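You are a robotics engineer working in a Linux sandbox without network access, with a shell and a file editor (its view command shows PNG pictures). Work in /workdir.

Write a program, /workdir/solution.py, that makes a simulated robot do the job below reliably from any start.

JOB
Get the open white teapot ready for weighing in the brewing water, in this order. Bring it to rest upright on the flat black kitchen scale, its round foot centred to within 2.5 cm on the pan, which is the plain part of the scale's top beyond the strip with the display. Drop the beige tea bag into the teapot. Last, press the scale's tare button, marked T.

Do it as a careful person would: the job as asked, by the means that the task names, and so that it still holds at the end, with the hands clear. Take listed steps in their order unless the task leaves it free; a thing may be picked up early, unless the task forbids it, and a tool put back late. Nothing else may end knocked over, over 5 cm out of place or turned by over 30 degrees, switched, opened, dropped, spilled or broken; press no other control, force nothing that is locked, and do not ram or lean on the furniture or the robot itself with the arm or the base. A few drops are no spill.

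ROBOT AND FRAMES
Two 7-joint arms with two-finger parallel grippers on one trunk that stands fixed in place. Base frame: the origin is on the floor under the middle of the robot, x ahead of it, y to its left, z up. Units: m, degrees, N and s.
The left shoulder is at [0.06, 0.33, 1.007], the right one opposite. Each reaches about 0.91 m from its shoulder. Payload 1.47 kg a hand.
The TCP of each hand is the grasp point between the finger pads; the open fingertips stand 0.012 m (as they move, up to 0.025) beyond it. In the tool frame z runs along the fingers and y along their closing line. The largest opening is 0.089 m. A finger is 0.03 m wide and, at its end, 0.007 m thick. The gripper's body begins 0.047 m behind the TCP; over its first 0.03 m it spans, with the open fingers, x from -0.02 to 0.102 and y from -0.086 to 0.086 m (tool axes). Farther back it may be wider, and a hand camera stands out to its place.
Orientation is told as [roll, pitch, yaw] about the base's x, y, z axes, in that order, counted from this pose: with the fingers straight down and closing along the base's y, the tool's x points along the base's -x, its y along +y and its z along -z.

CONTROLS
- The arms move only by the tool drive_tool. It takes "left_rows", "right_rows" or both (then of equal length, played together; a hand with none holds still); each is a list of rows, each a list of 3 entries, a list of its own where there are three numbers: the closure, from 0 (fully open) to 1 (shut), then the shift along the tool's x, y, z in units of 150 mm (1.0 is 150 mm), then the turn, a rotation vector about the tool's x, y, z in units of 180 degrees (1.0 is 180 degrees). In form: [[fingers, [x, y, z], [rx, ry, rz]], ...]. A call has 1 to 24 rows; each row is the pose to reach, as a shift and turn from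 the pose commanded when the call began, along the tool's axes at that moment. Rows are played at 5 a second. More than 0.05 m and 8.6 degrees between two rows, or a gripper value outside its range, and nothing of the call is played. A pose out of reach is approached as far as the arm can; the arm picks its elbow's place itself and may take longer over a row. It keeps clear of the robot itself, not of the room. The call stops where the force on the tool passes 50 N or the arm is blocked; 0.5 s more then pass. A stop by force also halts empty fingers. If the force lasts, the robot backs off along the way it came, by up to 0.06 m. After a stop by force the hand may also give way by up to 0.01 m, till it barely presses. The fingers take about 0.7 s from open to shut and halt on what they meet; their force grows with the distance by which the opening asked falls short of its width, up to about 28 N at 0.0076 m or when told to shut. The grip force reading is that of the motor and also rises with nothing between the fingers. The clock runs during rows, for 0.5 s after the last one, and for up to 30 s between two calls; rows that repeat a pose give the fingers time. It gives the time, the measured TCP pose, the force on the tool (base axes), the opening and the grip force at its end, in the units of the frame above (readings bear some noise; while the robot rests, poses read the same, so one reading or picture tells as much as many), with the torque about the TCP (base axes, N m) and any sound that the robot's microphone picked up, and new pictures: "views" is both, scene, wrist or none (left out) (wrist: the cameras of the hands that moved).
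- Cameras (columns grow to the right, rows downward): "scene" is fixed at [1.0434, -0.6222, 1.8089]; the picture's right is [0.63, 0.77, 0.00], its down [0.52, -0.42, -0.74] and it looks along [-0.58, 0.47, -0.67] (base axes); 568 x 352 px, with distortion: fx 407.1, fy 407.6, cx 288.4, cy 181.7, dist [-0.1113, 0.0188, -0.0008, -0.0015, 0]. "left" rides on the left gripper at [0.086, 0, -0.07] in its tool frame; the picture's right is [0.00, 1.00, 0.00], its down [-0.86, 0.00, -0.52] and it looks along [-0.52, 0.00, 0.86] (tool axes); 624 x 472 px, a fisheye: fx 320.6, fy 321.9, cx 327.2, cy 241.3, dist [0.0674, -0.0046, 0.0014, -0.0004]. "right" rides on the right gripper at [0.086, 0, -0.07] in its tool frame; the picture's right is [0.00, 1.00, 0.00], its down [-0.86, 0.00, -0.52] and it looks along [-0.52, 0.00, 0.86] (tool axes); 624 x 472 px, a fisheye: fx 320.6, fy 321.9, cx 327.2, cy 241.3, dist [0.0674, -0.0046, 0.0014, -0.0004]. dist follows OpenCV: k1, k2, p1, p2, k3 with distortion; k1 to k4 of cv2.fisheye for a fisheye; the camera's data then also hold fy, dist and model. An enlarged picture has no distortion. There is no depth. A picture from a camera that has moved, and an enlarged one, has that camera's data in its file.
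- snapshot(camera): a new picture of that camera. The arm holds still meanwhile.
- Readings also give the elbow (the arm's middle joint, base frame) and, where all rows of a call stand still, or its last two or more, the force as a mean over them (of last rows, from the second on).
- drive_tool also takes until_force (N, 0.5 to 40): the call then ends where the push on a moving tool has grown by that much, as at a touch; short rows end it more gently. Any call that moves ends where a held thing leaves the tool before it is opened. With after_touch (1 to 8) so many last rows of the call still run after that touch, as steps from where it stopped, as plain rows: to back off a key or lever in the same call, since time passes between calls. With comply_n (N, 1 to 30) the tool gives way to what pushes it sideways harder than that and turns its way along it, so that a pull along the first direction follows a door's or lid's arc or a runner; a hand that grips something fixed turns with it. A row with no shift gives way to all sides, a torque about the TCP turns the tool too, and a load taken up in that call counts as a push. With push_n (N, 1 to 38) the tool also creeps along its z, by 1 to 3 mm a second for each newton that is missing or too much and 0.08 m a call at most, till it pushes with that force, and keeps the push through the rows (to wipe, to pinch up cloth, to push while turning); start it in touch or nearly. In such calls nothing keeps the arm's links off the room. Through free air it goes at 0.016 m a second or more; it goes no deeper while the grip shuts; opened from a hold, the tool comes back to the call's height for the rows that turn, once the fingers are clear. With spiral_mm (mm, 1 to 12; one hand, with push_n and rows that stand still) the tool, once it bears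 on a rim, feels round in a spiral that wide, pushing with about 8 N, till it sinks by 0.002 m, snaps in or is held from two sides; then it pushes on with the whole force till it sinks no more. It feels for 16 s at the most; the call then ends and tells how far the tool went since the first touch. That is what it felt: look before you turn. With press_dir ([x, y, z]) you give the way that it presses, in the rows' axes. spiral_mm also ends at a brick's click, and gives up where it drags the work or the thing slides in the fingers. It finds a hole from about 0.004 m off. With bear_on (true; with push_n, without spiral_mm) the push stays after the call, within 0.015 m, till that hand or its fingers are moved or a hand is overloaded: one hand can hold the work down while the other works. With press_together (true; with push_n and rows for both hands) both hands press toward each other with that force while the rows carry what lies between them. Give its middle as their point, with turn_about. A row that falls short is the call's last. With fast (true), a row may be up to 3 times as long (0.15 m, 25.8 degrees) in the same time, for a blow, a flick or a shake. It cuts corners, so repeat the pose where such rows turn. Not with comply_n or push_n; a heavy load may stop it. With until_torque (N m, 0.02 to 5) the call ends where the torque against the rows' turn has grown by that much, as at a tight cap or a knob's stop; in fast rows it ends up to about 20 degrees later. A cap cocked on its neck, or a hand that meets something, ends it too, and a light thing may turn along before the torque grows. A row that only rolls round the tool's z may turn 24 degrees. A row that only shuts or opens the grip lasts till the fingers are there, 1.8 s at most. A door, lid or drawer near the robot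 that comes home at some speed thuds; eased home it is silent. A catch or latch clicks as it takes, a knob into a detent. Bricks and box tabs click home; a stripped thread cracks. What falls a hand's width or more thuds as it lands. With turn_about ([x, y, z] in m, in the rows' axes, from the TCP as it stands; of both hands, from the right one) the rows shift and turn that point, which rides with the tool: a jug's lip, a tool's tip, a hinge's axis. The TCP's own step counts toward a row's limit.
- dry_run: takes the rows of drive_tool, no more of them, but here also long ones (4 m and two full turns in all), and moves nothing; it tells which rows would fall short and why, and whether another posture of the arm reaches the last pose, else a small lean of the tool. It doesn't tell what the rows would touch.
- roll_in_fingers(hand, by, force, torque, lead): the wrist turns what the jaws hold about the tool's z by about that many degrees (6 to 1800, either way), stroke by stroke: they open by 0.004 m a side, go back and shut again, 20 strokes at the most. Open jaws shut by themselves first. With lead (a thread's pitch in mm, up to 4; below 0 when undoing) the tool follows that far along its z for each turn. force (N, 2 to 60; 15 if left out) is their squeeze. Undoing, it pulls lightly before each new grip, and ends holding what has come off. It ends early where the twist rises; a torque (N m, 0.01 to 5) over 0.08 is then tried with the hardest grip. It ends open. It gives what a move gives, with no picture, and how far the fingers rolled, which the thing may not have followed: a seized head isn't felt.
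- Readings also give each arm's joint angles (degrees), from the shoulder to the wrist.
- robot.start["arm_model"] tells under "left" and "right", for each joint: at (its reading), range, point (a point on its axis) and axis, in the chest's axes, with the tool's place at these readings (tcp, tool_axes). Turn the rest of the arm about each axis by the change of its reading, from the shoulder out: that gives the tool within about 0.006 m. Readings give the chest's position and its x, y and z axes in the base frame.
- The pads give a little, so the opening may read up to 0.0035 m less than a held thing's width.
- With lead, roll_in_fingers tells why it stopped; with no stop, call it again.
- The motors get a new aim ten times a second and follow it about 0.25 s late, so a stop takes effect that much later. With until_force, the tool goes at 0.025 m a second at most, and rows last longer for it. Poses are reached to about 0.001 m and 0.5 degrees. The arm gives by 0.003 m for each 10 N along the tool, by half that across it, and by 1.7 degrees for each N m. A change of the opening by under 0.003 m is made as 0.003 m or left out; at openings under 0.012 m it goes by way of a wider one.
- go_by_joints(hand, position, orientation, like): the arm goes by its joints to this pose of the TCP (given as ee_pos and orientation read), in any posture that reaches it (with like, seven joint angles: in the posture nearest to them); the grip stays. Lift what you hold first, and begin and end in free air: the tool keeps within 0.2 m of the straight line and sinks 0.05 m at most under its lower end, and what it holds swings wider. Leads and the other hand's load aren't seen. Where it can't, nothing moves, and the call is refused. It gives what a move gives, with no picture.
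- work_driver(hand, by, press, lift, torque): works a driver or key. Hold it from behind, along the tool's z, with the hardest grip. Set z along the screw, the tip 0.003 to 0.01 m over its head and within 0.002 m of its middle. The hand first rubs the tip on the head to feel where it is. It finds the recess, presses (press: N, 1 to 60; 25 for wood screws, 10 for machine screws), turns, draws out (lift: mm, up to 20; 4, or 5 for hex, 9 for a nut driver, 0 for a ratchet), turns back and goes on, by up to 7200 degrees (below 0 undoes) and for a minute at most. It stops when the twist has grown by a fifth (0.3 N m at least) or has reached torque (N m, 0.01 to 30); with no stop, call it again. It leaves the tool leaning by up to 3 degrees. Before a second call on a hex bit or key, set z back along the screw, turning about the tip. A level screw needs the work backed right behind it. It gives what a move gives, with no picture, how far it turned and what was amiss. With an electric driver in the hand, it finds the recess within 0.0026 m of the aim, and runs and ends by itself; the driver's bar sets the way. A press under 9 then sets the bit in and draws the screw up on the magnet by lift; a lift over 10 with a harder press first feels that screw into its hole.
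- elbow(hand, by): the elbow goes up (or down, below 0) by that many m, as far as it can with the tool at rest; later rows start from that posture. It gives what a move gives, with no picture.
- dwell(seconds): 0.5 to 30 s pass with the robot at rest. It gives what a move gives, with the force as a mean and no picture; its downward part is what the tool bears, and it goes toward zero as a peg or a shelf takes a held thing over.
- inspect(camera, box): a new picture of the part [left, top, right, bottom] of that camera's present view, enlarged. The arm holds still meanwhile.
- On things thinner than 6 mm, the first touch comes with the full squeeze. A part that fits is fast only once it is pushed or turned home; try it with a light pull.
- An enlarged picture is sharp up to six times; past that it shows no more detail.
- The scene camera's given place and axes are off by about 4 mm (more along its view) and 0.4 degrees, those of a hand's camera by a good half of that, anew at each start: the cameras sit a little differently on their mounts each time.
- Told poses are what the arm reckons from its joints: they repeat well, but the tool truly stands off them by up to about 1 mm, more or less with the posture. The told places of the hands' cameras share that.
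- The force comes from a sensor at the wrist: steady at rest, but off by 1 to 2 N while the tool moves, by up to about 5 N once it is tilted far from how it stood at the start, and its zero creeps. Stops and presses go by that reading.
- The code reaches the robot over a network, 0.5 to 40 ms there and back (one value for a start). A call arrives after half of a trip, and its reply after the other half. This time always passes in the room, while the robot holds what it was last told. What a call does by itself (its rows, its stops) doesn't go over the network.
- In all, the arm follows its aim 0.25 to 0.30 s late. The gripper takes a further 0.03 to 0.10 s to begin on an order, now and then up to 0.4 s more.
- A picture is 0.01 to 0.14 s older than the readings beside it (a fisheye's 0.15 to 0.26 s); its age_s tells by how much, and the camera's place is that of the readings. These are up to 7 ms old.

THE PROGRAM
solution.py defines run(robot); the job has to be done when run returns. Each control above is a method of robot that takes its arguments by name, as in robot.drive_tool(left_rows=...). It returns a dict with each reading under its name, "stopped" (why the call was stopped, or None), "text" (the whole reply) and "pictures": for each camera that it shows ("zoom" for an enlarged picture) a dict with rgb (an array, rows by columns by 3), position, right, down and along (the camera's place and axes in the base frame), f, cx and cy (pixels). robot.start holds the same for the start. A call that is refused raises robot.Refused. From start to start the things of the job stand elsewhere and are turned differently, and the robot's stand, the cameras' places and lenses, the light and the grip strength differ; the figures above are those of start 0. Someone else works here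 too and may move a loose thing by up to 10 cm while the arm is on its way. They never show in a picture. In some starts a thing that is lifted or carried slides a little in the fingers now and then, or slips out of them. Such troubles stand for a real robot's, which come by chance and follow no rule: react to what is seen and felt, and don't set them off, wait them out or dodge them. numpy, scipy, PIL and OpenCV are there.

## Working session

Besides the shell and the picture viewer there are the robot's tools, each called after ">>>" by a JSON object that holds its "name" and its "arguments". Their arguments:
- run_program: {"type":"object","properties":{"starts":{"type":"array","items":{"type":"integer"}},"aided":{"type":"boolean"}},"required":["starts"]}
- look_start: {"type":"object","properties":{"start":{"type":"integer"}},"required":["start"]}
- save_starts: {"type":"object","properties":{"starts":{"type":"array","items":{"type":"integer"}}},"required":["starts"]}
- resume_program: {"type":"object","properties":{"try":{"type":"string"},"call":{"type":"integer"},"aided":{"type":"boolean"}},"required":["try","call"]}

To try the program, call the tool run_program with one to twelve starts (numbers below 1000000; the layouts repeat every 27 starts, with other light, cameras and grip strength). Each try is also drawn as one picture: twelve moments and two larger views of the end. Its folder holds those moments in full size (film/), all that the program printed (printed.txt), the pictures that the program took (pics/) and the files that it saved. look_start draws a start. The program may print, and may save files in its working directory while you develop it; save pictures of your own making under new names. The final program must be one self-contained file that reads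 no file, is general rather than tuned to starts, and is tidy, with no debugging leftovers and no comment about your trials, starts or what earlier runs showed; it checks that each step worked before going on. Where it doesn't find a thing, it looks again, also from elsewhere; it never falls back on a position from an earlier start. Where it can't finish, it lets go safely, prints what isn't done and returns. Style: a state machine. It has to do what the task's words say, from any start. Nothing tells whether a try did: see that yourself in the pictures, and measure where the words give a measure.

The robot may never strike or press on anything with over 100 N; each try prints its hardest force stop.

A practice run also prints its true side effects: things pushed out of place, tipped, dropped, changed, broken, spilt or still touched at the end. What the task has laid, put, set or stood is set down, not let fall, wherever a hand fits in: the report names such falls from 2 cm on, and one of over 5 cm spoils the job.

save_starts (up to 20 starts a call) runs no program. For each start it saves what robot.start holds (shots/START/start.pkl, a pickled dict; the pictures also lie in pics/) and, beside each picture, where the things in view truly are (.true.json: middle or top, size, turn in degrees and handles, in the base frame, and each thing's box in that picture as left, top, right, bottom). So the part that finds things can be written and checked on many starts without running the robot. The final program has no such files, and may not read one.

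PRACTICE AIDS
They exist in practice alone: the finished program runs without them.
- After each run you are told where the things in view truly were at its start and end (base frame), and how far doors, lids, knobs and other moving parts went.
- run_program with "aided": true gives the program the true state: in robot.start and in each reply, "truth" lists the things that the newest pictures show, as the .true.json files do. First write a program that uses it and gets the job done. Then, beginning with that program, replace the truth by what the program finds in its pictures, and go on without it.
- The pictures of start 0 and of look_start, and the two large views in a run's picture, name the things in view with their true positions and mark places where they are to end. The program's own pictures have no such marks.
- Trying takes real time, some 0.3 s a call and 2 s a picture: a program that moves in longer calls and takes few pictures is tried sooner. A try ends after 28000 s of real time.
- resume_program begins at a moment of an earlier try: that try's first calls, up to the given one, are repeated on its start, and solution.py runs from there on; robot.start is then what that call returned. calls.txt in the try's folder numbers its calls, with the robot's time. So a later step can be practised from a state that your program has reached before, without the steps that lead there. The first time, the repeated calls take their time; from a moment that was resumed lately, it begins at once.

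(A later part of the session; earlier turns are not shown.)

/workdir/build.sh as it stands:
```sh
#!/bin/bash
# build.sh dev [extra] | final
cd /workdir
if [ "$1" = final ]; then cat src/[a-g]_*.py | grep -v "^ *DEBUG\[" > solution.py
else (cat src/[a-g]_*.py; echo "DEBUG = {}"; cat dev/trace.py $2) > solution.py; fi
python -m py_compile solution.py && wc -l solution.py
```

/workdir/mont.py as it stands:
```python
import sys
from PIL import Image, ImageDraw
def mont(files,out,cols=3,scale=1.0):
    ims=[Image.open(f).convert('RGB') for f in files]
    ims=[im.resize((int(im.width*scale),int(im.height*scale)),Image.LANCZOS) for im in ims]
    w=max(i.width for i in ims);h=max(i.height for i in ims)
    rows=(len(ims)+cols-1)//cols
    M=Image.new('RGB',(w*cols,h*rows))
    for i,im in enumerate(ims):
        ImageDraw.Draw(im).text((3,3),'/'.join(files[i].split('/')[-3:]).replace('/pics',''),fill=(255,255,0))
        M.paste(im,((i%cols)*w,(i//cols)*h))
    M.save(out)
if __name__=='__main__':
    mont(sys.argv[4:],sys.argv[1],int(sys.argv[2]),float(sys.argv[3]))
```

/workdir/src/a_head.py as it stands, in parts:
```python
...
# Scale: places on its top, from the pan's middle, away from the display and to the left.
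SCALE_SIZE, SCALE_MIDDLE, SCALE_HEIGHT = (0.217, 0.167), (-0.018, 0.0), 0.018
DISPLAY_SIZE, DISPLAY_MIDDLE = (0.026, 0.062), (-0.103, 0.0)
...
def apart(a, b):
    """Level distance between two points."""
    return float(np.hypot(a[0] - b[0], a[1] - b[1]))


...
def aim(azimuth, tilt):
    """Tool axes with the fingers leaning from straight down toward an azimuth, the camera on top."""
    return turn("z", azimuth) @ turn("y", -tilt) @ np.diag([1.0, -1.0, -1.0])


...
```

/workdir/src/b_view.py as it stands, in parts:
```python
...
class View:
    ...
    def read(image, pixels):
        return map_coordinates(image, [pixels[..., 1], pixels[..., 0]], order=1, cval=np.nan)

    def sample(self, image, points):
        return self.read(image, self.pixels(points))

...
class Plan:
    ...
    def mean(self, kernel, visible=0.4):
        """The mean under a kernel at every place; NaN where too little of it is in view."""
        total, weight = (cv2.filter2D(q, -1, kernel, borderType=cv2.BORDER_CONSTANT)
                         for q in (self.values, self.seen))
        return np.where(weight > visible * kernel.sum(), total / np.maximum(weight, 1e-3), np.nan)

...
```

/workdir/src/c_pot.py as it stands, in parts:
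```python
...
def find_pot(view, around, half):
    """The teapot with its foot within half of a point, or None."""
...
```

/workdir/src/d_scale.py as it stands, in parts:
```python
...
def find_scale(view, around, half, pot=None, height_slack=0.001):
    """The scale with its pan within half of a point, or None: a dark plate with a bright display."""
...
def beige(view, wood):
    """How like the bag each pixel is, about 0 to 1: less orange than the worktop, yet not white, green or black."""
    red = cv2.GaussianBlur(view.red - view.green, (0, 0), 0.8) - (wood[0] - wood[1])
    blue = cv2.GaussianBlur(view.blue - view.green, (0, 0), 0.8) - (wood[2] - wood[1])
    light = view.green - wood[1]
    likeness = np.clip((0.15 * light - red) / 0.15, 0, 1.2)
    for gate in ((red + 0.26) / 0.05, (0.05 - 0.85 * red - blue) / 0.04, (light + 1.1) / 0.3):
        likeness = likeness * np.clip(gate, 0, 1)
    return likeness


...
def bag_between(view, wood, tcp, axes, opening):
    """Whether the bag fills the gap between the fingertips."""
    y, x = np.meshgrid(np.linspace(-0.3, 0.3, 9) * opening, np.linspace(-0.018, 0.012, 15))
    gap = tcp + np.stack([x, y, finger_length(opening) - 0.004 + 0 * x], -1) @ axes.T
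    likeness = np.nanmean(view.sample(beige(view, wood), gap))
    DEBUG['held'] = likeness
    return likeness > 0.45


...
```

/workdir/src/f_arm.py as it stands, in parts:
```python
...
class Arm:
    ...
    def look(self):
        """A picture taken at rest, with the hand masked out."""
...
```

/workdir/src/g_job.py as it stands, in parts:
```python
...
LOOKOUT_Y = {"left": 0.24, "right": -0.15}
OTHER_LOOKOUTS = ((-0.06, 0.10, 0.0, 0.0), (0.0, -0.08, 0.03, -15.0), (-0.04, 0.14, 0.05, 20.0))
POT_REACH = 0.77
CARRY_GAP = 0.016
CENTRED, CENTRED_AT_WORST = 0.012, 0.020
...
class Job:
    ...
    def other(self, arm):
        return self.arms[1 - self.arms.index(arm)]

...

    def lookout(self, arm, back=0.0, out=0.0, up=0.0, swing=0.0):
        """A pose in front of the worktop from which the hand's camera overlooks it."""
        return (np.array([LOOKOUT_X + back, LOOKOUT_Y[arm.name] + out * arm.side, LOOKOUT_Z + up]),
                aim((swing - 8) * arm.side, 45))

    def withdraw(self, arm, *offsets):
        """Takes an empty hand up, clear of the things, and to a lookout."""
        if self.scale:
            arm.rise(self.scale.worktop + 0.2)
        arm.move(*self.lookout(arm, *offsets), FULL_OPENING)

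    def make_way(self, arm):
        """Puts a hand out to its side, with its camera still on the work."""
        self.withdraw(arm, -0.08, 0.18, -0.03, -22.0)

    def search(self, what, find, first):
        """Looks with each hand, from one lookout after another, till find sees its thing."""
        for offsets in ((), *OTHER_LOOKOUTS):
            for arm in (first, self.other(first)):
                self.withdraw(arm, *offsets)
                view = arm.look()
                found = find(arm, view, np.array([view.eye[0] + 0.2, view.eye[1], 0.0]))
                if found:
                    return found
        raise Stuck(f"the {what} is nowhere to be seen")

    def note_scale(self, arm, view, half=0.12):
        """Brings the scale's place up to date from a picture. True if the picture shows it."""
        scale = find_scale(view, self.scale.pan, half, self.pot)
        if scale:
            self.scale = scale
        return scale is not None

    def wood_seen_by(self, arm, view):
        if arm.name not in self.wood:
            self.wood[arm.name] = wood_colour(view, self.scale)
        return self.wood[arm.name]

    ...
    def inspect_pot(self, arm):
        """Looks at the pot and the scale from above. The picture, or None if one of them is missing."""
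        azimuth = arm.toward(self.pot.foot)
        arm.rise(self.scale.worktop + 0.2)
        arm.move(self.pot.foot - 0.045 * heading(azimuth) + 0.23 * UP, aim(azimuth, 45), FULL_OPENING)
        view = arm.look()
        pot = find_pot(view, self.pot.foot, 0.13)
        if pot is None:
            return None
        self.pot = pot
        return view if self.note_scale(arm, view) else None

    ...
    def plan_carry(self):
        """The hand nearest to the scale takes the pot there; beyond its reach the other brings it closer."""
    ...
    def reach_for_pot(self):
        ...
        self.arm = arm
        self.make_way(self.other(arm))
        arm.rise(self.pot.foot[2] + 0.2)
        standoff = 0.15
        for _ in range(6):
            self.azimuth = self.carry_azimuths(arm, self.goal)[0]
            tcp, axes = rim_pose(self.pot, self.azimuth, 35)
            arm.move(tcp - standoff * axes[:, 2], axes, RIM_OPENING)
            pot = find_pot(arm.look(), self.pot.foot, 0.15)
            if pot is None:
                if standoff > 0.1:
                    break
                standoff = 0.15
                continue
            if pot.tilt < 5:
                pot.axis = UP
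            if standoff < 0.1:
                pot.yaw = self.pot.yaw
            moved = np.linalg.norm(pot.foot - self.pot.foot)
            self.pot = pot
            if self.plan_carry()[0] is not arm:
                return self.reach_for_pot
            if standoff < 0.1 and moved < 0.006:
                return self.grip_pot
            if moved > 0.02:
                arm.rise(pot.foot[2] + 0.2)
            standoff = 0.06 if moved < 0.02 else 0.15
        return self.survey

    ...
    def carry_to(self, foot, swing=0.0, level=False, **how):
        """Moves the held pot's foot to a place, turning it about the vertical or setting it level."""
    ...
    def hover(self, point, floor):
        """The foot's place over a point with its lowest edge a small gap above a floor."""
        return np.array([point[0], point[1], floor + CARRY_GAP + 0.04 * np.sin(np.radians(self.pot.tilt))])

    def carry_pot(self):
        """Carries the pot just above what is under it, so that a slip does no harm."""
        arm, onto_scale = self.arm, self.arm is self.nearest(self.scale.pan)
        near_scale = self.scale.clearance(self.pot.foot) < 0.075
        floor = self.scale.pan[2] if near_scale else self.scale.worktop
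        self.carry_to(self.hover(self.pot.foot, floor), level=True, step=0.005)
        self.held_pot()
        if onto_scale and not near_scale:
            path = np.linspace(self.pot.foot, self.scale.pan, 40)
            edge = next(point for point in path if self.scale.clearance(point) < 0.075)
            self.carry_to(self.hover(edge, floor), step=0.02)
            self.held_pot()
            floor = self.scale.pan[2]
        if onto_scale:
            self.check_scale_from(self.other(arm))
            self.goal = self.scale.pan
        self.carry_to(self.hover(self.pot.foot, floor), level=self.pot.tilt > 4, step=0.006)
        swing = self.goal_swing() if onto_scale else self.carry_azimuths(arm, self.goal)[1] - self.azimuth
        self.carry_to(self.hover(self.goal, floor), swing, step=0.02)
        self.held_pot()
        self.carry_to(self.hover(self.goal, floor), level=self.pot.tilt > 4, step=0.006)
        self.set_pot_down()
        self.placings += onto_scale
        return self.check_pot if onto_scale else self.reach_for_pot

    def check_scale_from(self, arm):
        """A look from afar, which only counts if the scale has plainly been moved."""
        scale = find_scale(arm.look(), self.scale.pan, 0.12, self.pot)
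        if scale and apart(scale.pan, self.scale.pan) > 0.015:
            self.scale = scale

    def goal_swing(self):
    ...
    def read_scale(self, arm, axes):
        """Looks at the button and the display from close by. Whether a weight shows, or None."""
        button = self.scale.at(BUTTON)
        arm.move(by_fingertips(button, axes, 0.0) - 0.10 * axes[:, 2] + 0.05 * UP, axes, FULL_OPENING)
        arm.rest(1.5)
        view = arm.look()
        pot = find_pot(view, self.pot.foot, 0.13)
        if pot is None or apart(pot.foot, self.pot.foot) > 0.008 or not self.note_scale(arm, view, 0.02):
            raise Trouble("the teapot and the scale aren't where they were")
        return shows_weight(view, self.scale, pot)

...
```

View /workdir/runs/015_start4/film.png

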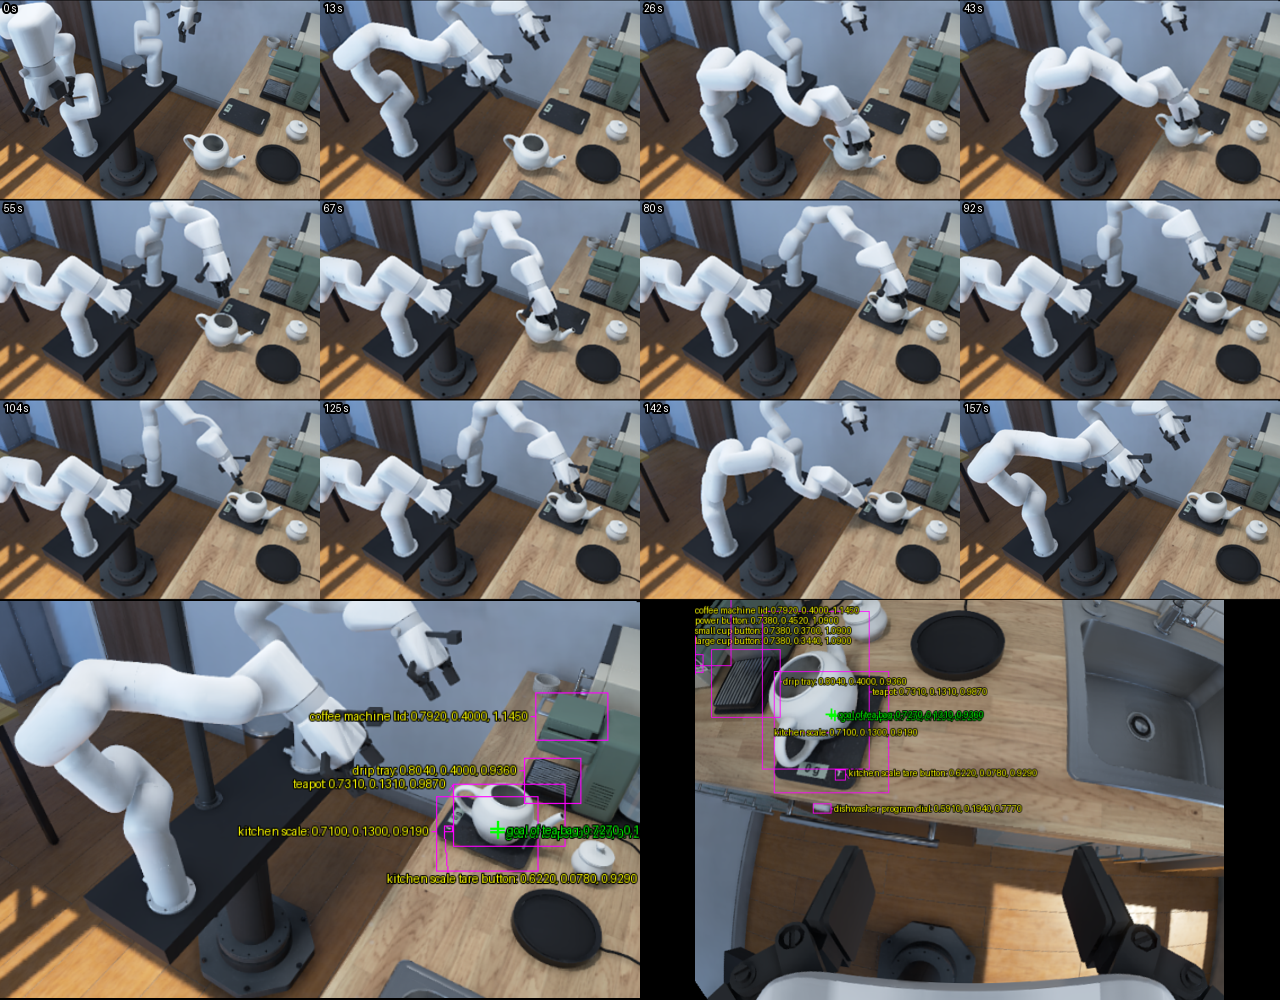

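```bash
cd /workdir && ls runs/015_start4/pics | grep png | tr '\n' ' '; f=($(ls runs/015_start4/pics/*.png | tail -n +4)); python mont.py /tmp/m.png 4 0.65 ${f[6]} ${f[9]} ${f[10]} ${f[11]} ${f[12]} ${f[15]} ${f[16]} ${f[17]} ${f[18]} ${f[19]} ${f[20]} ${f[21]}
```

```text
000_left.png 000_right.png 000_scene.png 008_left.png 012_right.png 017_right.png 020_right.png 029_right.png 033_right.png 048_left.png 051_left.png 060_left.png 063_left.png 065_right.png 070_left.png 083_left.png 086_left.png 091_left.png 095_left.png 104_left.png 108_left.png 118_left.png 124_right.png 134_right.png 
```

View /tmp/m.png

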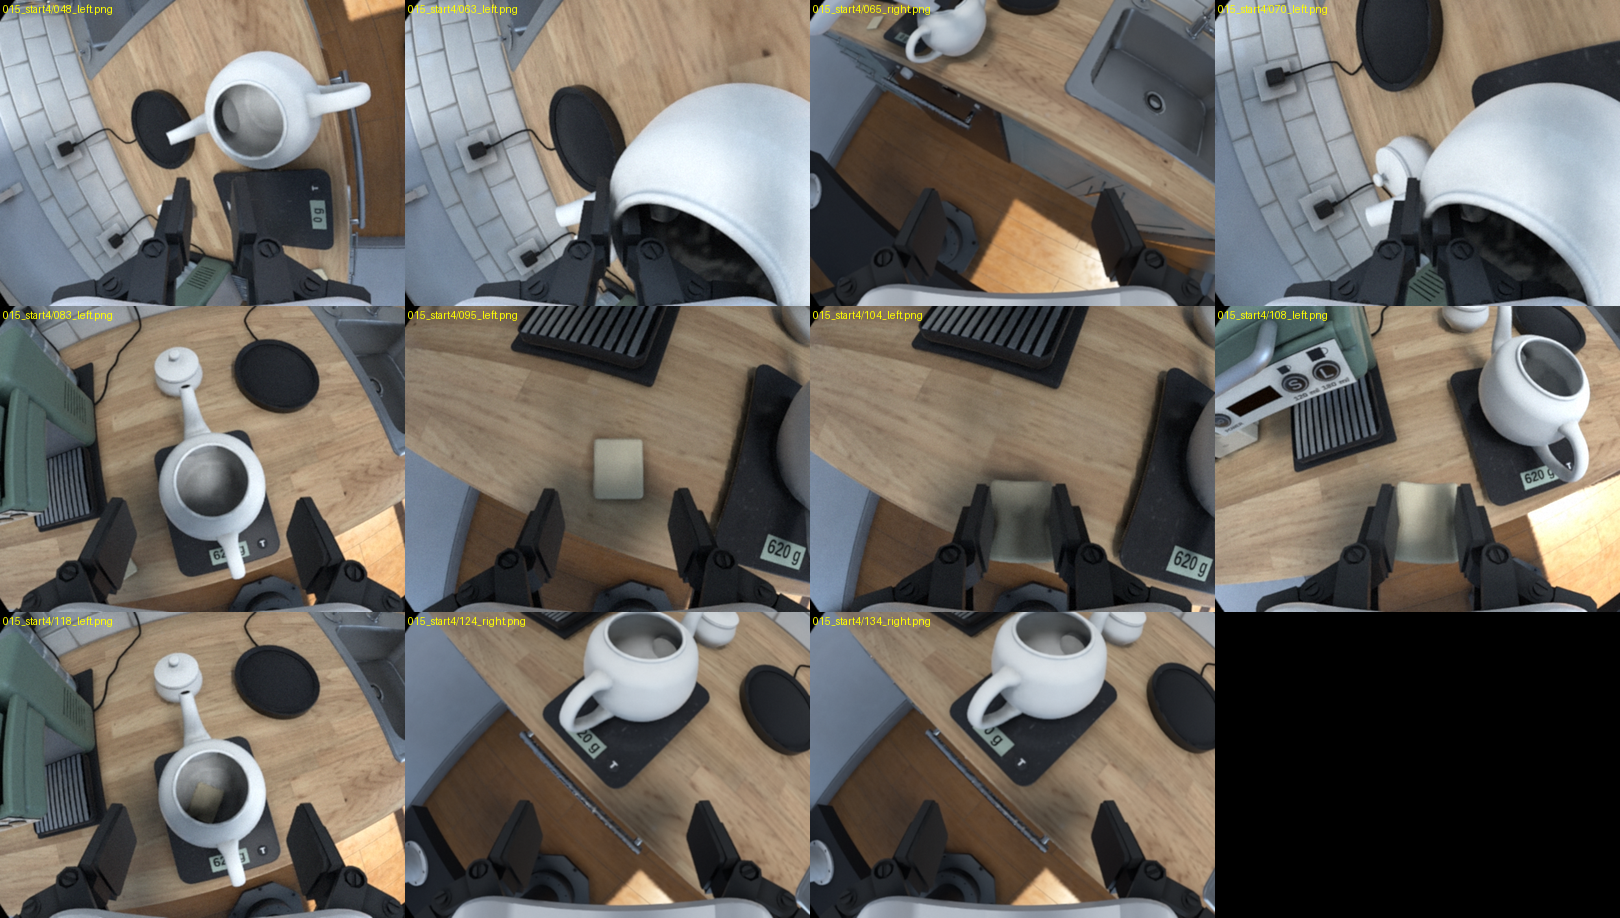

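```bash
cd /workdir && python - <<'EOF'
def sub(path,*pairs):
    s=open(path).read()
    for a,b in pairs:
        assert s.count(a)==1,(path,a,s.count(a)); s=s.replace(a,b)
    open(path,'w').write(s)
sub('src/a_head.py',("(0.217, 0.167)","(0.2185, 0.168)"))
sub('src/d_scale.py',
("(0.15 * light - red) / 0.15","(0.15 * np.maximum(light, -0.4) - red) / 0.15"),
("(light + 1.1) / 0.3","(light + 1.3) / 0.3"),
("""    y, x = np.meshgrid(np.linspace(-0.3, 0.3, 9) * opening, np.linspace(-0.018, 0.012, 15))
""","""    y, x = np.meshgrid(np.linspace(-0.3, 0.3, 9) * opening, np.linspace(-0.04, 0.02, 31))
"""),
("""    likeness = np.nanmean(view.sample(beige(view, wood), gap))
""","""    rows = np.nan_to_num(view.sample(beige(view, wood), gap)).mean(1)
    likeness = np.convolve(rows, np.ones(8) / 8, "valid").max()
"""),
("Whether the bag fills the gap between the fingertips.","Whether the bag spans the gap between the fingers anywhere along them."))
sub('src/g_job.py',
("CARRY_GAP = 0.016","CARRY_GAP = 0.014"),
("def lookout(self, arm, back=0.0, out=0.0, up=0.0, swing=0.0):","def lookout(self, arm, ahead=0.0, out=0.0, up=0.0, swing=0.0, tilt=45.0):"),
("LOOKOUT_X + back,","LOOKOUT_X + ahead,"),("aim((swing - 8) * arm.side, 45))","aim((-8 - swing) * arm.side, tilt))"),
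("OTHER_LOOKOUTS = ((-0.06, 0.10, 0.0, 0.0), (0.0, -0.08, 0.03, -15.0), (-0.04, 0.14, 0.05, 20.0))","OTHER_LOOKOUTS = ((-0.06, 0.10, 0.0, 0.0, 50.0), (0.0, -0.04, 0.04, 10.0, 55.0), (-0.04, 0.14, 0.05, -25.0, 55.0))"),
("self.withdraw(arm, -0.08, 0.18, -0.03, -22.0)","self.withdraw(arm, -0.08, 0.16, -0.03, 24.0, 62.0)"),
("""        if onto_scale:
            self.check_scale_from(self.other(arm))
            self.goal = self.scale.pan
""",""),
("""        self.carry_to(self.hover(self.goal, floor), swing, step=0.02)
""","""        self.carry_to(self.hover(self.goal, floor), swing, step=0.02)
        if onto_scale and self.scale_moved(self.other(arm), self.other(arm).look()):
            self.goal = self.scale.pan
            self.carry_to(self.hover(self.goal, floor), step=0.02)
"""),
('''    def check_scale_from(self, arm):
        """A look from afar, which only counts if the scale has plainly been moved."""
        scale = find_scale(arm.look(), self.scale.pan, 0.12, self.pot)
        if scale and apart(scale.pan, self.scale.pan) > 0.015:
            self.scale = scale
''',''),
('''    def wood_seen_by(''','''    def scale_moved(self, view):
        """Takes a passing sight of the scale into account only if it has plainly been moved."""
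        scale = find_scale(view, self.scale.pan, 0.12, self.pot)
        moved = scale is not None and apart(scale.pan, self.scale.pan) > 0.018
        self.scale = scale if moved else self.scale
        return moved

    def wood_seen_by('''),
("self.scale_moved(self.other(arm), self.other(arm).look())","self.scale_moved(self.other(arm).look())"),
("def note_scale(self, arm, view, half=0.12):","def note_scale(self, view, half=0.12):"),
("self.note_scale(arm, view) else","self.note_scale(view) else"),("self.note_scale(arm, view, 0.02)","self.note_scale(view, 0.02)"),
("""            pot = find_pot(arm.look(), self.pot.foot, 0.15)
""","""            view = arm.look()
            pot = find_pot(view, self.pot.foot, 0.15)
"""),
("""            if self.plan_carry()[0] is not arm:
""","""            if self.scale_moved(view) or self.plan_carry()[0] is not arm:
"""))
EOF
cat > dev/edit.py <<'EOF'
def sub(path,*pairs):
    s=open(path).read()
    for a,b in pairs:
        assert s.count(a)==1,(path,a,s.count(a)); s=s.replace(a,b)
    open(path,'w').write(s)
EOF
./build.sh dev
```

```text
1171 solution.py
```

>>> {"name": "run_program", "arguments": {"starts": [12,14,15,16,17,18,19,20]}}

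```text
start 12: the program ran to its end; ended at 257 s after 195 calls; force stops 0; side effects: none; picture: runs/016_start12/film.png
truly, at the start (base frame, m): teapot middle [0.668, -0.119, 0.969], turned -180.0 degrees; kitchen scale pan top [0.728, 0.18, 0.928], turned -92.0 degrees; tea bag middle [0.65, 0.37, 0.915]; kitchen scale tare button middle [0.622, 0.128, 0.929], slid to -0.0 (shut 0.0, open 0.002)
truly, at the end (base frame, m): teapot middle [0.734, 0.178, 0.987], turned 180.0 degrees; kitchen scale pan top [0.728, 0.18, 0.928], turned -92.0 degrees; tea bag middle [0.737, 0.185, 0.941]; teapot top [0.73, 0.178, 0.936], turned 180.0 degrees; kitchen scale tare button middle [0.622, 0.128, 0.929], slid to -0.0 (shut 0.0, open 0.002); large cup button middle [0.738, 0.394, 1.09], slid to -0.0 (shut 0.0, open 0.002); small cup button middle [0.738, 0.42, 1.09], slid to -0.0 (shut 0.0, open 0.002); kitchen scale middle [0.71, 0.18, 0.919], turned -92.0 degrees; coffee machine lid middle [0.792, 0.45, 1.145], turned to -0.0 degrees (shut 0.0, open 100.0); power button middle [0.738, 0.502, 1.09], slid to -0.0 (shut 0.0, open 0.002); dishwasher program dial middle [0.591, 0.244, 0.777], turned to 0.0 degrees (shut 0.0, open 240.0)
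truly, parts that move: kitchen scale tare button slides from 0 (shut) to 2 (open) mm: -0 at the start, -0 to 1.5 on the way, -0 at the end; large cup button slides from 0 (shut) to 2 (open) mm: -0 at the start, -0 to -0 on the way, -0 at the end; coffee machine lid turns from 0 (shut) to 100 (open) degrees: -0 at the start, -0 to -0 on the way, -0 at the end; power button slides from 0 (shut) to 2 (open) mm: -0 at the start, -0 to -0 on the way, -0 at the end; dishwasher program dial turns from 0 (shut) to 240 (open) degrees: 0 at the start, 0 to 0 on the way, 0 at the end; small cup button slides from 0 (shut) to 2 (open) mm: -0 at the start, -0 to -0 on the way, -0 at the end; microwave power dial turns from 0 (shut) to 180 (open) degrees: 180 at the start, 180 to 180 on the way, 180 at the end; microwave timer dial turns from 0 (shut) to 300 (open) degrees: 0 at the start, 0 to 0 on the way, 0 at the end
survey reach_for_pot grip_pot carry_pot check_pot reach_for_pot grip_pot carry_pot check_pot seek_bag reach_for_bag seek_bag reach_for_bag seek_bag reach_for_bag seek_bag reach_for_bag grip_bag drop_bag check_pot press_tare
heard 187 click
Done: teapot centred on the scale; tea bag in the teapot; tare pressed

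start 14: the program ran to its end; ended at 128 s after 89 calls; force stops 0; side effects: none; picture: runs/016_start14/film.png
truly, at the start (base frame, m): teapot middle [0.669, -0.049, 0.969], turned -180.0 degrees; kitchen scale pan top [0.728, 0.18, 0.928], turned -92.0 degrees; tea bag middle [0.65, 0.37, 0.915]; teapot top [0.665, -0.049, 0.918], turned -180.0 degrees; kitchen scale tare button middle [0.622, 0.128, 0.929], slid to -0.0 (shut 0.0, open 0.002)
truly, at the end (base frame, m): teapot middle [0.73, 0.18, 0.987], turned 179.0 degrees; kitchen scale pan top [0.728, 0.18, 0.928], turned -92.0 degrees; tea bag middle [0.717, 0.182, 0.941]; teapot top [0.726, 0.18, 0.936], turned 179.0 degrees; kitchen scale tare button middle [0.622, 0.128, 0.929], slid to -0.0 (shut 0.0, open 0.002); large cup button middle [0.738, 0.394, 1.09], slid to -0.0 (shut 0.0, open 0.002); small cup button middle [0.738, 0.42, 1.09], slid to -0.0 (shut 0.0, open 0.002); kitchen scale middle [0.71, 0.18, 0.919], turned -92.0 degrees; coffee machine lid middle [0.792, 0.45, 1.145], turned to -0.0 degrees (shut 0.0, open 100.0); power button middle [0.738, 0.502, 1.09], slid to -0.0 (shut 0.0, open 0.002); dishwasher program dial middle [0.591, 0.244, 0.777], turned to 0.0 degrees (shut 0.0, open 240.0)
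truly, parts that move: kitchen scale tare button slides from 0 (shut) to 2 (open) mm: -0 at the start, -0 to 0.6 on the way, -0 at the end; large cup button slides from 0 (shut) to 2 (open) mm: -0 at the start, -0 to -0 on the way, -0 at the end; small cup button slides from 0 (shut) to 2 (open) mm: -0 at the start, -0 to -0 on the way, -0 at the end; coffee machine lid turns from 0 (shut) to 100 (open) degrees: -0 at the start, -0 to -0 on the way, -0 at the end; power button slides from 0 (shut) to 2 (open) mm: -0 at the start, -0 to -0 on the way, -0 at the end; dishwasher program dial turns from 0 (shut) to 240 (open) degrees: 0 at the start, 0 to 0 on the way, 0 at the end; microwave power dial turns from 0 (shut) to 180 (open) degrees: 180 at the start, 180 to 180 on the way, 180 at the end; microwave timer dial turns from 0 (shut) to 300 (open) degrees: 0 at the start, 0 to 0 on the way, 0 at the end
survey reach_for_pot grip_pot carry_pot check_pot seek_bag reach_for_bag grip_bag drop_bag check_pot press_tare
heard 81 click
Done: teapot centred on the scale; tea bag in the teapot; tare pressed

start 15: the program ran to its end; ended at 215 s after 151 calls; force stops 0; side effects: none; picture: runs/016_start15/film.png
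truly, at the start (base frame, m): teapot middle [0.67, -0.058, 0.969], turned -180.0 degrees; kitchen scale pan top [0.728, 0.179, 0.928], turned -92.0 degrees; tea bag middle [0.65, 0.37, 0.915]
truly, at the end (base frame, m): teapot middle [0.734, 0.18, 0.987], turned 179.0 degrees; kitchen scale pan top [0.728, 0.179, 0.928], turned -92.0 degrees; tea bag middle [0.727, 0.191, 0.941]; teapot top [0.73, 0.18, 0.936], turned 179.0 degrees; kitchen scale tare button middle [0.622, 0.128, 0.929], slid to -0.0 (shut 0.0, open 0.002); large cup button middle [0.738, 0.394, 1.09], slid to -0.0 (shut 0.0, open 0.002); small cup button middle [0.738, 0.42, 1.09], slid to -0.0 (shut 0.0, open 0.002); kitchen scale middle [0.71, 0.18, 0.919], turned -92.0 degrees; coffee machine lid middle [0.792, 0.45, 1.145], turned to -0.0 degrees (shut 0.0, open 100.0); power button middle [0.738, 0.502, 1.09], slid to -0.0 (shut 0.0, open 0.002); dishwasher program dial middle [0.591, 0.244, 0.777], turned to 0.0 degrees (shut 0.0, open 240.0)
truly, parts that move: large cup button slides from 0 (shut) to 2 (open) mm: -0 at the start, -0 to -0 on the way, -0 at the end; small cup button slides from 0 (shut) to 2 (open) mm: -0 at the start, -0 to -0 on the way, -0 at the end; coffee machine lid turns from 0 (shut) to 100 (open) degrees: -0 at the start, -0 to -0 on the way, -0 at the end; power button slides from 0 (shut) to 2 (open) mm: -0 at the start, -0 to -0 on the way, -0 at the end; dishwasher program dial turns from 0 (shut) to 240 (open) degrees: 0 at the start, 0 to 0 on the way, 0 at the end; kitchen scale tare button slides from 0 (shut) to 2 (open) mm: -0 at the start, -0 to 1.5 on the way, -0 at the end; microwave power dial turns from 0 (shut) to 180 (open) degrees: 180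 at the start, 180 to 180 on the way, 180 at the end; microwave timer dial turns from 0 (shut) to 300 (open) degrees: 0 at the start, 0 to 0 on the way, 0 at the end
survey reach_for_pot grip_pot carry_pot check_pot reach_for_pot grip_pot carry_pot check_pot reach_for_pot grip_pot carry_pot check_pot seek_bag reach_for_bag grip_bag drop_bag check_pot press_tare
heard 143 click
Done: teapot centred on the scale; tea bag in the teapot; tare pressed

start 16: the program ran to its end; ended at 439 s after 312 calls; force stops 0; side effects: none; picture: runs/016_start16/film.png
truly, at the start (base frame, m): teapot middle [0.676, -0.017, 0.969], turned -180.0 degrees; kitchen scale pan top [0.728, 0.179, 0.928], turned -92.0 degrees; tea bag middle [0.65, 0.37, 0.915]; kitchen scale tare button middle [0.622, 0.128, 0.929], slid to -0.0 (shut 0.0, open 0.002)
truly, at the end (base frame, m): teapot middle [0.728, 0.179, 0.987], turned 174.0 degrees; kitchen scale pan top [0.728, 0.179, 0.928], turned -92.0 degrees; tea bag middle [0.718, 0.181, 0.941]; teapot top [0.725, 0.179, 0.936], turned 174.0 degrees; kitchen scale tare button middle [0.622, 0.128, 0.929], slid to -0.0 (shut 0.0, open 0.002); large cup button middle [0.738, 0.394, 1.09], slid to -0.0 (shut 0.0, open 0.002); small cup button middle [0.738, 0.42, 1.09], slid to -0.0 (shut 0.0, open 0.002); kitchen scale middle [0.71, 0.18, 0.919], turned -92.0 degrees; coffee machine lid middle [0.792, 0.45, 1.145], turned to -0.0 degrees (shut 0.0, open 100.0); power button middle [0.738, 0.502, 1.09], slid to -0.0 (shut 0.0, open 0.002); dishwasher program dial middle [0.591, 0.244, 0.777], turned to 0.0 degrees (shut 0.0, open 240.0)
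truly, parts that move: kitchen scale tare button slides from 0 (shut) to 2 (open) mm: -0 at the start, -0 to 0.8 on the way, -0 at the end; large cup button slides from 0 (shut) to 2 (open) mm: -0 at the start, -0 to -0 on the way, -0 at the end; small cup button slides from 0 (shut) to 2 (open) mm: -0 at the start, -0 to -0 on the way, -0 at the end; coffee machine lid turns from 0 (shut) to 100 (open) degrees: -0 at the start, -0 to -0 on the way, -0 at the end; power button slides from 0 (shut) to 2 (open) mm: -0 at the start, -0 to -0 on the way, -0 at the end; dishwasher program dial turns from 0 (shut) to 240 (open) degrees: 0 at the start, 0 to 0 on the way, 0 at the end; microwave power dial turns from 0 (shut) to 180 (open) degrees: 180 at the start, 180 to 180 on the way, 180 at the end; microwave timer dial turns from 0 (shut) to 300 (open) degrees: 0 at the start, 0 to 0 on the way, 0 at the end
survey reach_for_pot grip_pot carry_pot check_pot reach_for_pot grip_pot carry_pot check_pot reach_for_pot grip_pot carry_pot check_pot reach_for_pot grip_pot carry_pot check_pot reach_for_pot grip_pot carry_pot check_pot reach_for_pot grip_pot carry_pot check_pot reach_for_pot grip_pot carry_pot check_pot reach_for_pot grip_pot carry_pot check_pot seek_bag reach_for_bag grip_bag drop_bag check_pot press_tare
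heard 304 click
Done: teapot centred on the scale; tea bag in the teapot; tare pressed

start 17: the program ran to its end; ended at 321 s after 267 calls; force stops 0; side effects: none; picture: runs/016_start17/film.png
truly, at the start (base frame, m): teapot middle [0.667, -0.113, 0.969], turned -180.0 degrees; kitchen scale pan top [0.728, 0.13, 0.928], turned -92.0 degrees; tea bag middle [0.65, 0.32, 0.915]; kitchen scale tare button middle [0.622, 0.078, 0.929], slid to -0.0 (shut 0.0, open 0.002)
truly, at the end (base frame, m): teapot middle [0.731, 0.131, 0.987], turned 179.0 degrees; tea bag middle [0.65, 0.32, 0.915]; kitchen scale tare button middle [0.622, 0.078, 0.929], slid to -0.0 (shut 0.0, open 0.002); large cup button middle [0.738, 0.344, 1.09], slid to -0.0 (shut 0.0, open 0.002); small cup button middle [0.738, 0.37, 1.09], slid to -0.0 (shut 0.0, open 0.002); coffee machine lid middle [0.792, 0.4, 1.145], turned to -0.0 degrees (shut 0.0, open 100.0); power button middle [0.738, 0.452, 1.09], slid to -0.0 (shut 0.0, open 0.002); kitchen scale middle [0.71, 0.13, 0.919], turned -92.0 degrees; drip tray middle [0.804, 0.4, 0.936], turned -90.0 degrees; dishwasher program dial middle [0.591, 0.194, 0.777], turned to 0.0 degrees (shut 0.0, open 240.0)
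truly, parts that move: kitchen scale tare button slides from 0 (shut) to 2 (open) mm: -0 at the start, -0 to -0 on the way, -0 at the end; large cup button slides from 0 (shut) to 2 (open) mm: -0 at the start, -0 to -0 on the way, -0 at the end; small cup button slides from 0 (shut) to 2 (open) mm: -0 at the start, -0 to -0 on the way, -0 at the end; power button slides from 0 (shut) to 2 (open) mm: -0 at the start, -0 to -0 on the way, -0 at the end; coffee machine lid turns from 0 (shut) to 100 (open) degrees: -0 at the start, -0 to -0 on the way, -0 at the end; dishwasher program dial turns from 0 (shut) to 240 (open) degrees: 0 at the start, 0 to 0 on the way, 0 at the end; microwave power dial turns from 0 (shut) to 180 (open) degrees: 180 at the start, 180 to 180 on the way, 180 at the end; microwave timer dial turns from 0 (shut) to 300 (open) degrees: 0 at the start, 0 to 0 on the way, 0 at the end
survey reach_for_pot reach_for_pot grip_pot carry_pot reach_for_pot grip_pot carry_pot check_pot seek_bag reach_for_bag seek_bag reach_for_bag seek_bag reach_for_bag seek_bag reach_for_bag seek_bag reach_for_bag seek_bag reach_for_bag seek_bag reach_for_bag seek_bag reach_for_bag seek_bag
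Giving up: too many tries at reach_for_bag.
Not done: tea bag in the teapot; tare pressed

start 18: the program ran to its end; ended at 124 s after 89 calls; force stops 0; side effects: none; picture: runs/016_start18/film.png
truly, at the start (base frame, m): teapot middle [0.668, -0.05, 0.969], turned -180.0 degrees; kitchen scale pan top [0.728, 0.18, 0.928], turned -92.0 degrees; tea bag middle [0.65, 0.37, 0.915]; kitchen scale tare button middle [0.622, 0.128, 0.929], slid to -0.0 (shut 0.0, open 0.002)
truly, at the end (base frame, m): teapot middle [0.731, 0.18, 0.987], turned 178.0 degrees; kitchen scale pan top [0.728, 0.18, 0.928], turned -92.0 degrees; tea bag middle [0.716, 0.185, 0.941]; teapot top [0.727, 0.18, 0.936], turned 178.0 degrees; kitchen scale tare button middle [0.622, 0.128, 0.929], slid to -0.0 (shut 0.0, open 0.002); large cup button middle [0.738, 0.394, 1.09], slid to -0.0 (shut 0.0, open 0.002); small cup button middle [0.738, 0.42, 1.09], slid to -0.0 (shut 0.0, open 0.002); kitchen scale middle [0.71, 0.18, 0.919], turned -92.0 degrees; coffee machine lid middle [0.792, 0.45, 1.145], turned to -0.0 degrees (shut 0.0, open 100.0); power button middle [0.738, 0.502, 1.09], slid to -0.0 (shut 0.0, open 0.002); dishwasher program dial middle [0.591, 0.244, 0.777], turned to 0.0 degrees (shut 0.0, open 240.0)
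truly, parts that move: kitchen scale tare button slides from 0 (shut) to 2 (open) mm: -0 at the start, -0 to 0.8 on the way, -0 at the end; large cup button slides from 0 (shut) to 2 (open) mm: -0 at the start, -0 to -0 on the way, -0 at the end; small cup button slides from 0 (shut) to 2 (open) mm: -0 at the start, -0 to -0 on the way, -0 at the end; coffee machine lid turns from 0 (shut) to 100 (open) degrees: -0 at the start, -0 to -0 on the way, -0 at the end; power button slides from 0 (shut) to 2 (open) mm: -0 at the start, -0 to -0 on the way, -0 at the end; dishwasher program dial turns from 0 (shut) to 240 (open) degrees: 0 at the start, 0 to 0 on the way, 0 at the end; microwave power dial turns from 0 (shut) to 180 (open) degrees: 180 at the start, 180 to 180 on the way, 180 at the end; microwave timer dial turns from 0 (shut) to 300 (open) degrees: 0 at the start, 0 to 0 on the way, 0 at the end
survey reach_for_pot grip_pot carry_pot check_pot seek_bag reach_for_bag grip_bag drop_bag check_pot press_tare
heard 81 click
Done: teapot centred on the scale; tea bag in the teapot; tare pressed

start 19: the program ran to its end; ended at 166 s after 120 calls; force stops 0; side effects: none; picture: runs/016_start19/film.png
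truly, at the start (base frame, m): teapot middle [0.625, -0.16, 0.969], turned -180.0 degrees; kitchen scale pan top [0.678, 0.129, 0.928], turned -92.0 degrees; tea bag middle [0.6, 0.32, 0.915]; kitchen scale tare button middle [0.572, 0.078, 0.929], slid to -0.0 (shut 0.0, open 0.002); large cup button middle [0.688, 0.344, 1.09], slid to -0.0 (shut 0.0, open 0.002); small cup button middle [0.688, 0.37, 1.09], slid to -0.0 (shut 0.0, open 0.002)
truly, at the end (base frame, m): teapot middle [0.684, 0.129, 0.987], turned 177.0 degrees; kitchen scale pan top [0.678, 0.129, 0.928], turned -92.0 degrees; tea bag middle [0.672, 0.141, 0.941]; teapot top [0.68, 0.129, 0.936], turned 177.0 degrees; kitchen scale tare button middle [0.572, 0.078, 0.929], slid to -0.0 (shut 0.0, open 0.002); large cup button middle [0.688, 0.344, 1.09], slid to -0.0 (shut 0.0, open 0.002); small cup button middle [0.688, 0.37, 1.09], slid to -0.0 (shut 0.0, open 0.002); coffee machine lid middle [0.742, 0.4, 1.145], turned to -0.0 degrees (shut 0.0, open 100.0); power button middle [0.688, 0.452, 1.09], slid to -0.0 (shut 0.0, open 0.002); kitchen scale middle [0.66, 0.13, 0.919], turned -92.0 degrees; drip tray middle [0.754, 0.4, 0.936], turned -90.0 degrees; pod coffee machine middle [0.862, 0.4, 1.029], turned -90.0 degrees
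truly, parts that move: kitchen scale tare button slides from 0 (shut) to 2 (open) mm: -0 at the start, -0 to 0.9 on the way, -0 at the end; large cup button slides from 0 (shut) to 2 (open) mm: -0 at the start, -0 to -0 on the way, -0 at the end; small cup button slides from 0 (shut) to 2 (open) mm: -0 at the start, -0 to -0 on the way, -0 at the end; coffee machine lid turns from 0 (shut) to 100 (open) degrees: -0 at the start, -0 to -0 on the way, -0 at the end; power button slides from 0 (shut) to 2 (open) mm: -0 at the start, -0 to -0 on the way, -0 at the end; dishwasher program dial turns from 0 (shut) to 240 (open) degrees: 0 at the start, 0 to 0 on the way, 0 at the end; microwave power dial turns from 0 (shut) to 180 (open) degrees: 180 at the start, 180 to 180 on the way, 180 at the end; microwave timer dial turns from 0 (shut) to 300 (open) degrees: 0 at the start, 0 to 0 on the way, 0 at the end
survey reach_for_pot grip_pot carry_pot check_pot reach_for_pot grip_pot carry_pot check_pot seek_bag reach_for_bag grip_bag drop_bag check_pot press_tare
heard 112 click
Done: teapot centred on the scale; tea bag in the teapot; tare pressed

start 20: the program ran to its end; ended at 125 s after 89 calls; force stops 0; side effects: none; picture: runs/016_start20/film.png
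truly, at the start (base frame, m): teapot middle [0.621, -0.11, 0.969], turned -180.0 degrees; kitchen scale pan top [0.678, 0.179, 0.928], turned -92.0 degrees; tea bag middle [0.6, 0.37, 0.915]; teapot top [0.617, -0.11, 0.918], turned -180.0 degrees; kitchen scale tare button middle [0.572, 0.128, 0.929], slid to -0.0 (shut 0.0, open 0.002); large cup button middle [0.688, 0.394, 1.09], slid to -0.0 (shut 0.0, open 0.002); small cup button middle [0.688, 0.42, 1.09], slid to -0.0 (shut 0.0, open 0.002)
truly, at the end (base frame, m): teapot middle [0.681, 0.18, 0.987], turned -179.0 degrees; kitchen scale pan top [0.678, 0.179, 0.928], turned -92.0 degrees; tea bag middle [0.668, 0.185, 0.941]; teapot top [0.677, 0.18, 0.936], turned -179.0 degrees; kitchen scale tare button middle [0.572, 0.128, 0.929], slid to -0.0 (shut 0.0, open 0.002); large cup button middle [0.688, 0.394, 1.09], slid to -0.0 (shut 0.0, open 0.002); small cup button middle [0.688, 0.42, 1.09], slid to -0.0 (shut 0.0, open 0.002); kitchen scale middle [0.66, 0.18, 0.919], turned -92.0 degrees; coffee machine lid middle [0.742, 0.45, 1.145], turned to -0.0 degrees (shut 0.0, open 100.0); power button middle [0.688, 0.502, 1.09], slid to -0.0 (shut 0.0, open 0.002); drip tray middle [0.754, 0.45, 0.936], turned -90.0 degrees; pod coffee machine middle [0.862, 0.45, 1.029], turned -90.0 degrees
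truly, parts that move: kitchen scale tare button slides from 0 (shut) to 2 (open) mm: -0 at the start, -0 to 1.6 on the way, -0 at the end; large cup button slides from 0 (shut) to 2 (open) mm: -0 at the start, -0 to -0 on the way, -0 at the end; small cup button slides from 0 (shut) to 2 (open) mm: -0 at the start, -0 to -0 on the way, -0 at the end; coffee machine lid turns from 0 (shut) to 100 (open) degrees: -0 at the start, -0 to -0 on the way, -0 at the end; power button slides from 0 (shut) to 2 (open) mm: -0 at the start, -0 to -0 on the way, -0 at the end; dishwasher program dial turns from 0 (shut) to 240 (open) degrees: 0 at the start, 0 to 0 on the way, 0 at the end; microwave power dial turns from 0 (shut) to 180 (open) degrees: 180 at the start, 180 to 180 on the way, 180 at the end; microwave timer dial turns from 0 (shut) to 300 (open) degrees: 0 at the start, 0 to 0 on the way, 0 at the end
survey reach_for_pot grip_pot carry_pot check_pot seek_bag reach_for_bag grip_bag drop_bag check_pot press_tare
heard 81 click
Done: teapot centred on the scale; tea bag in the teapot; tare pressed
```

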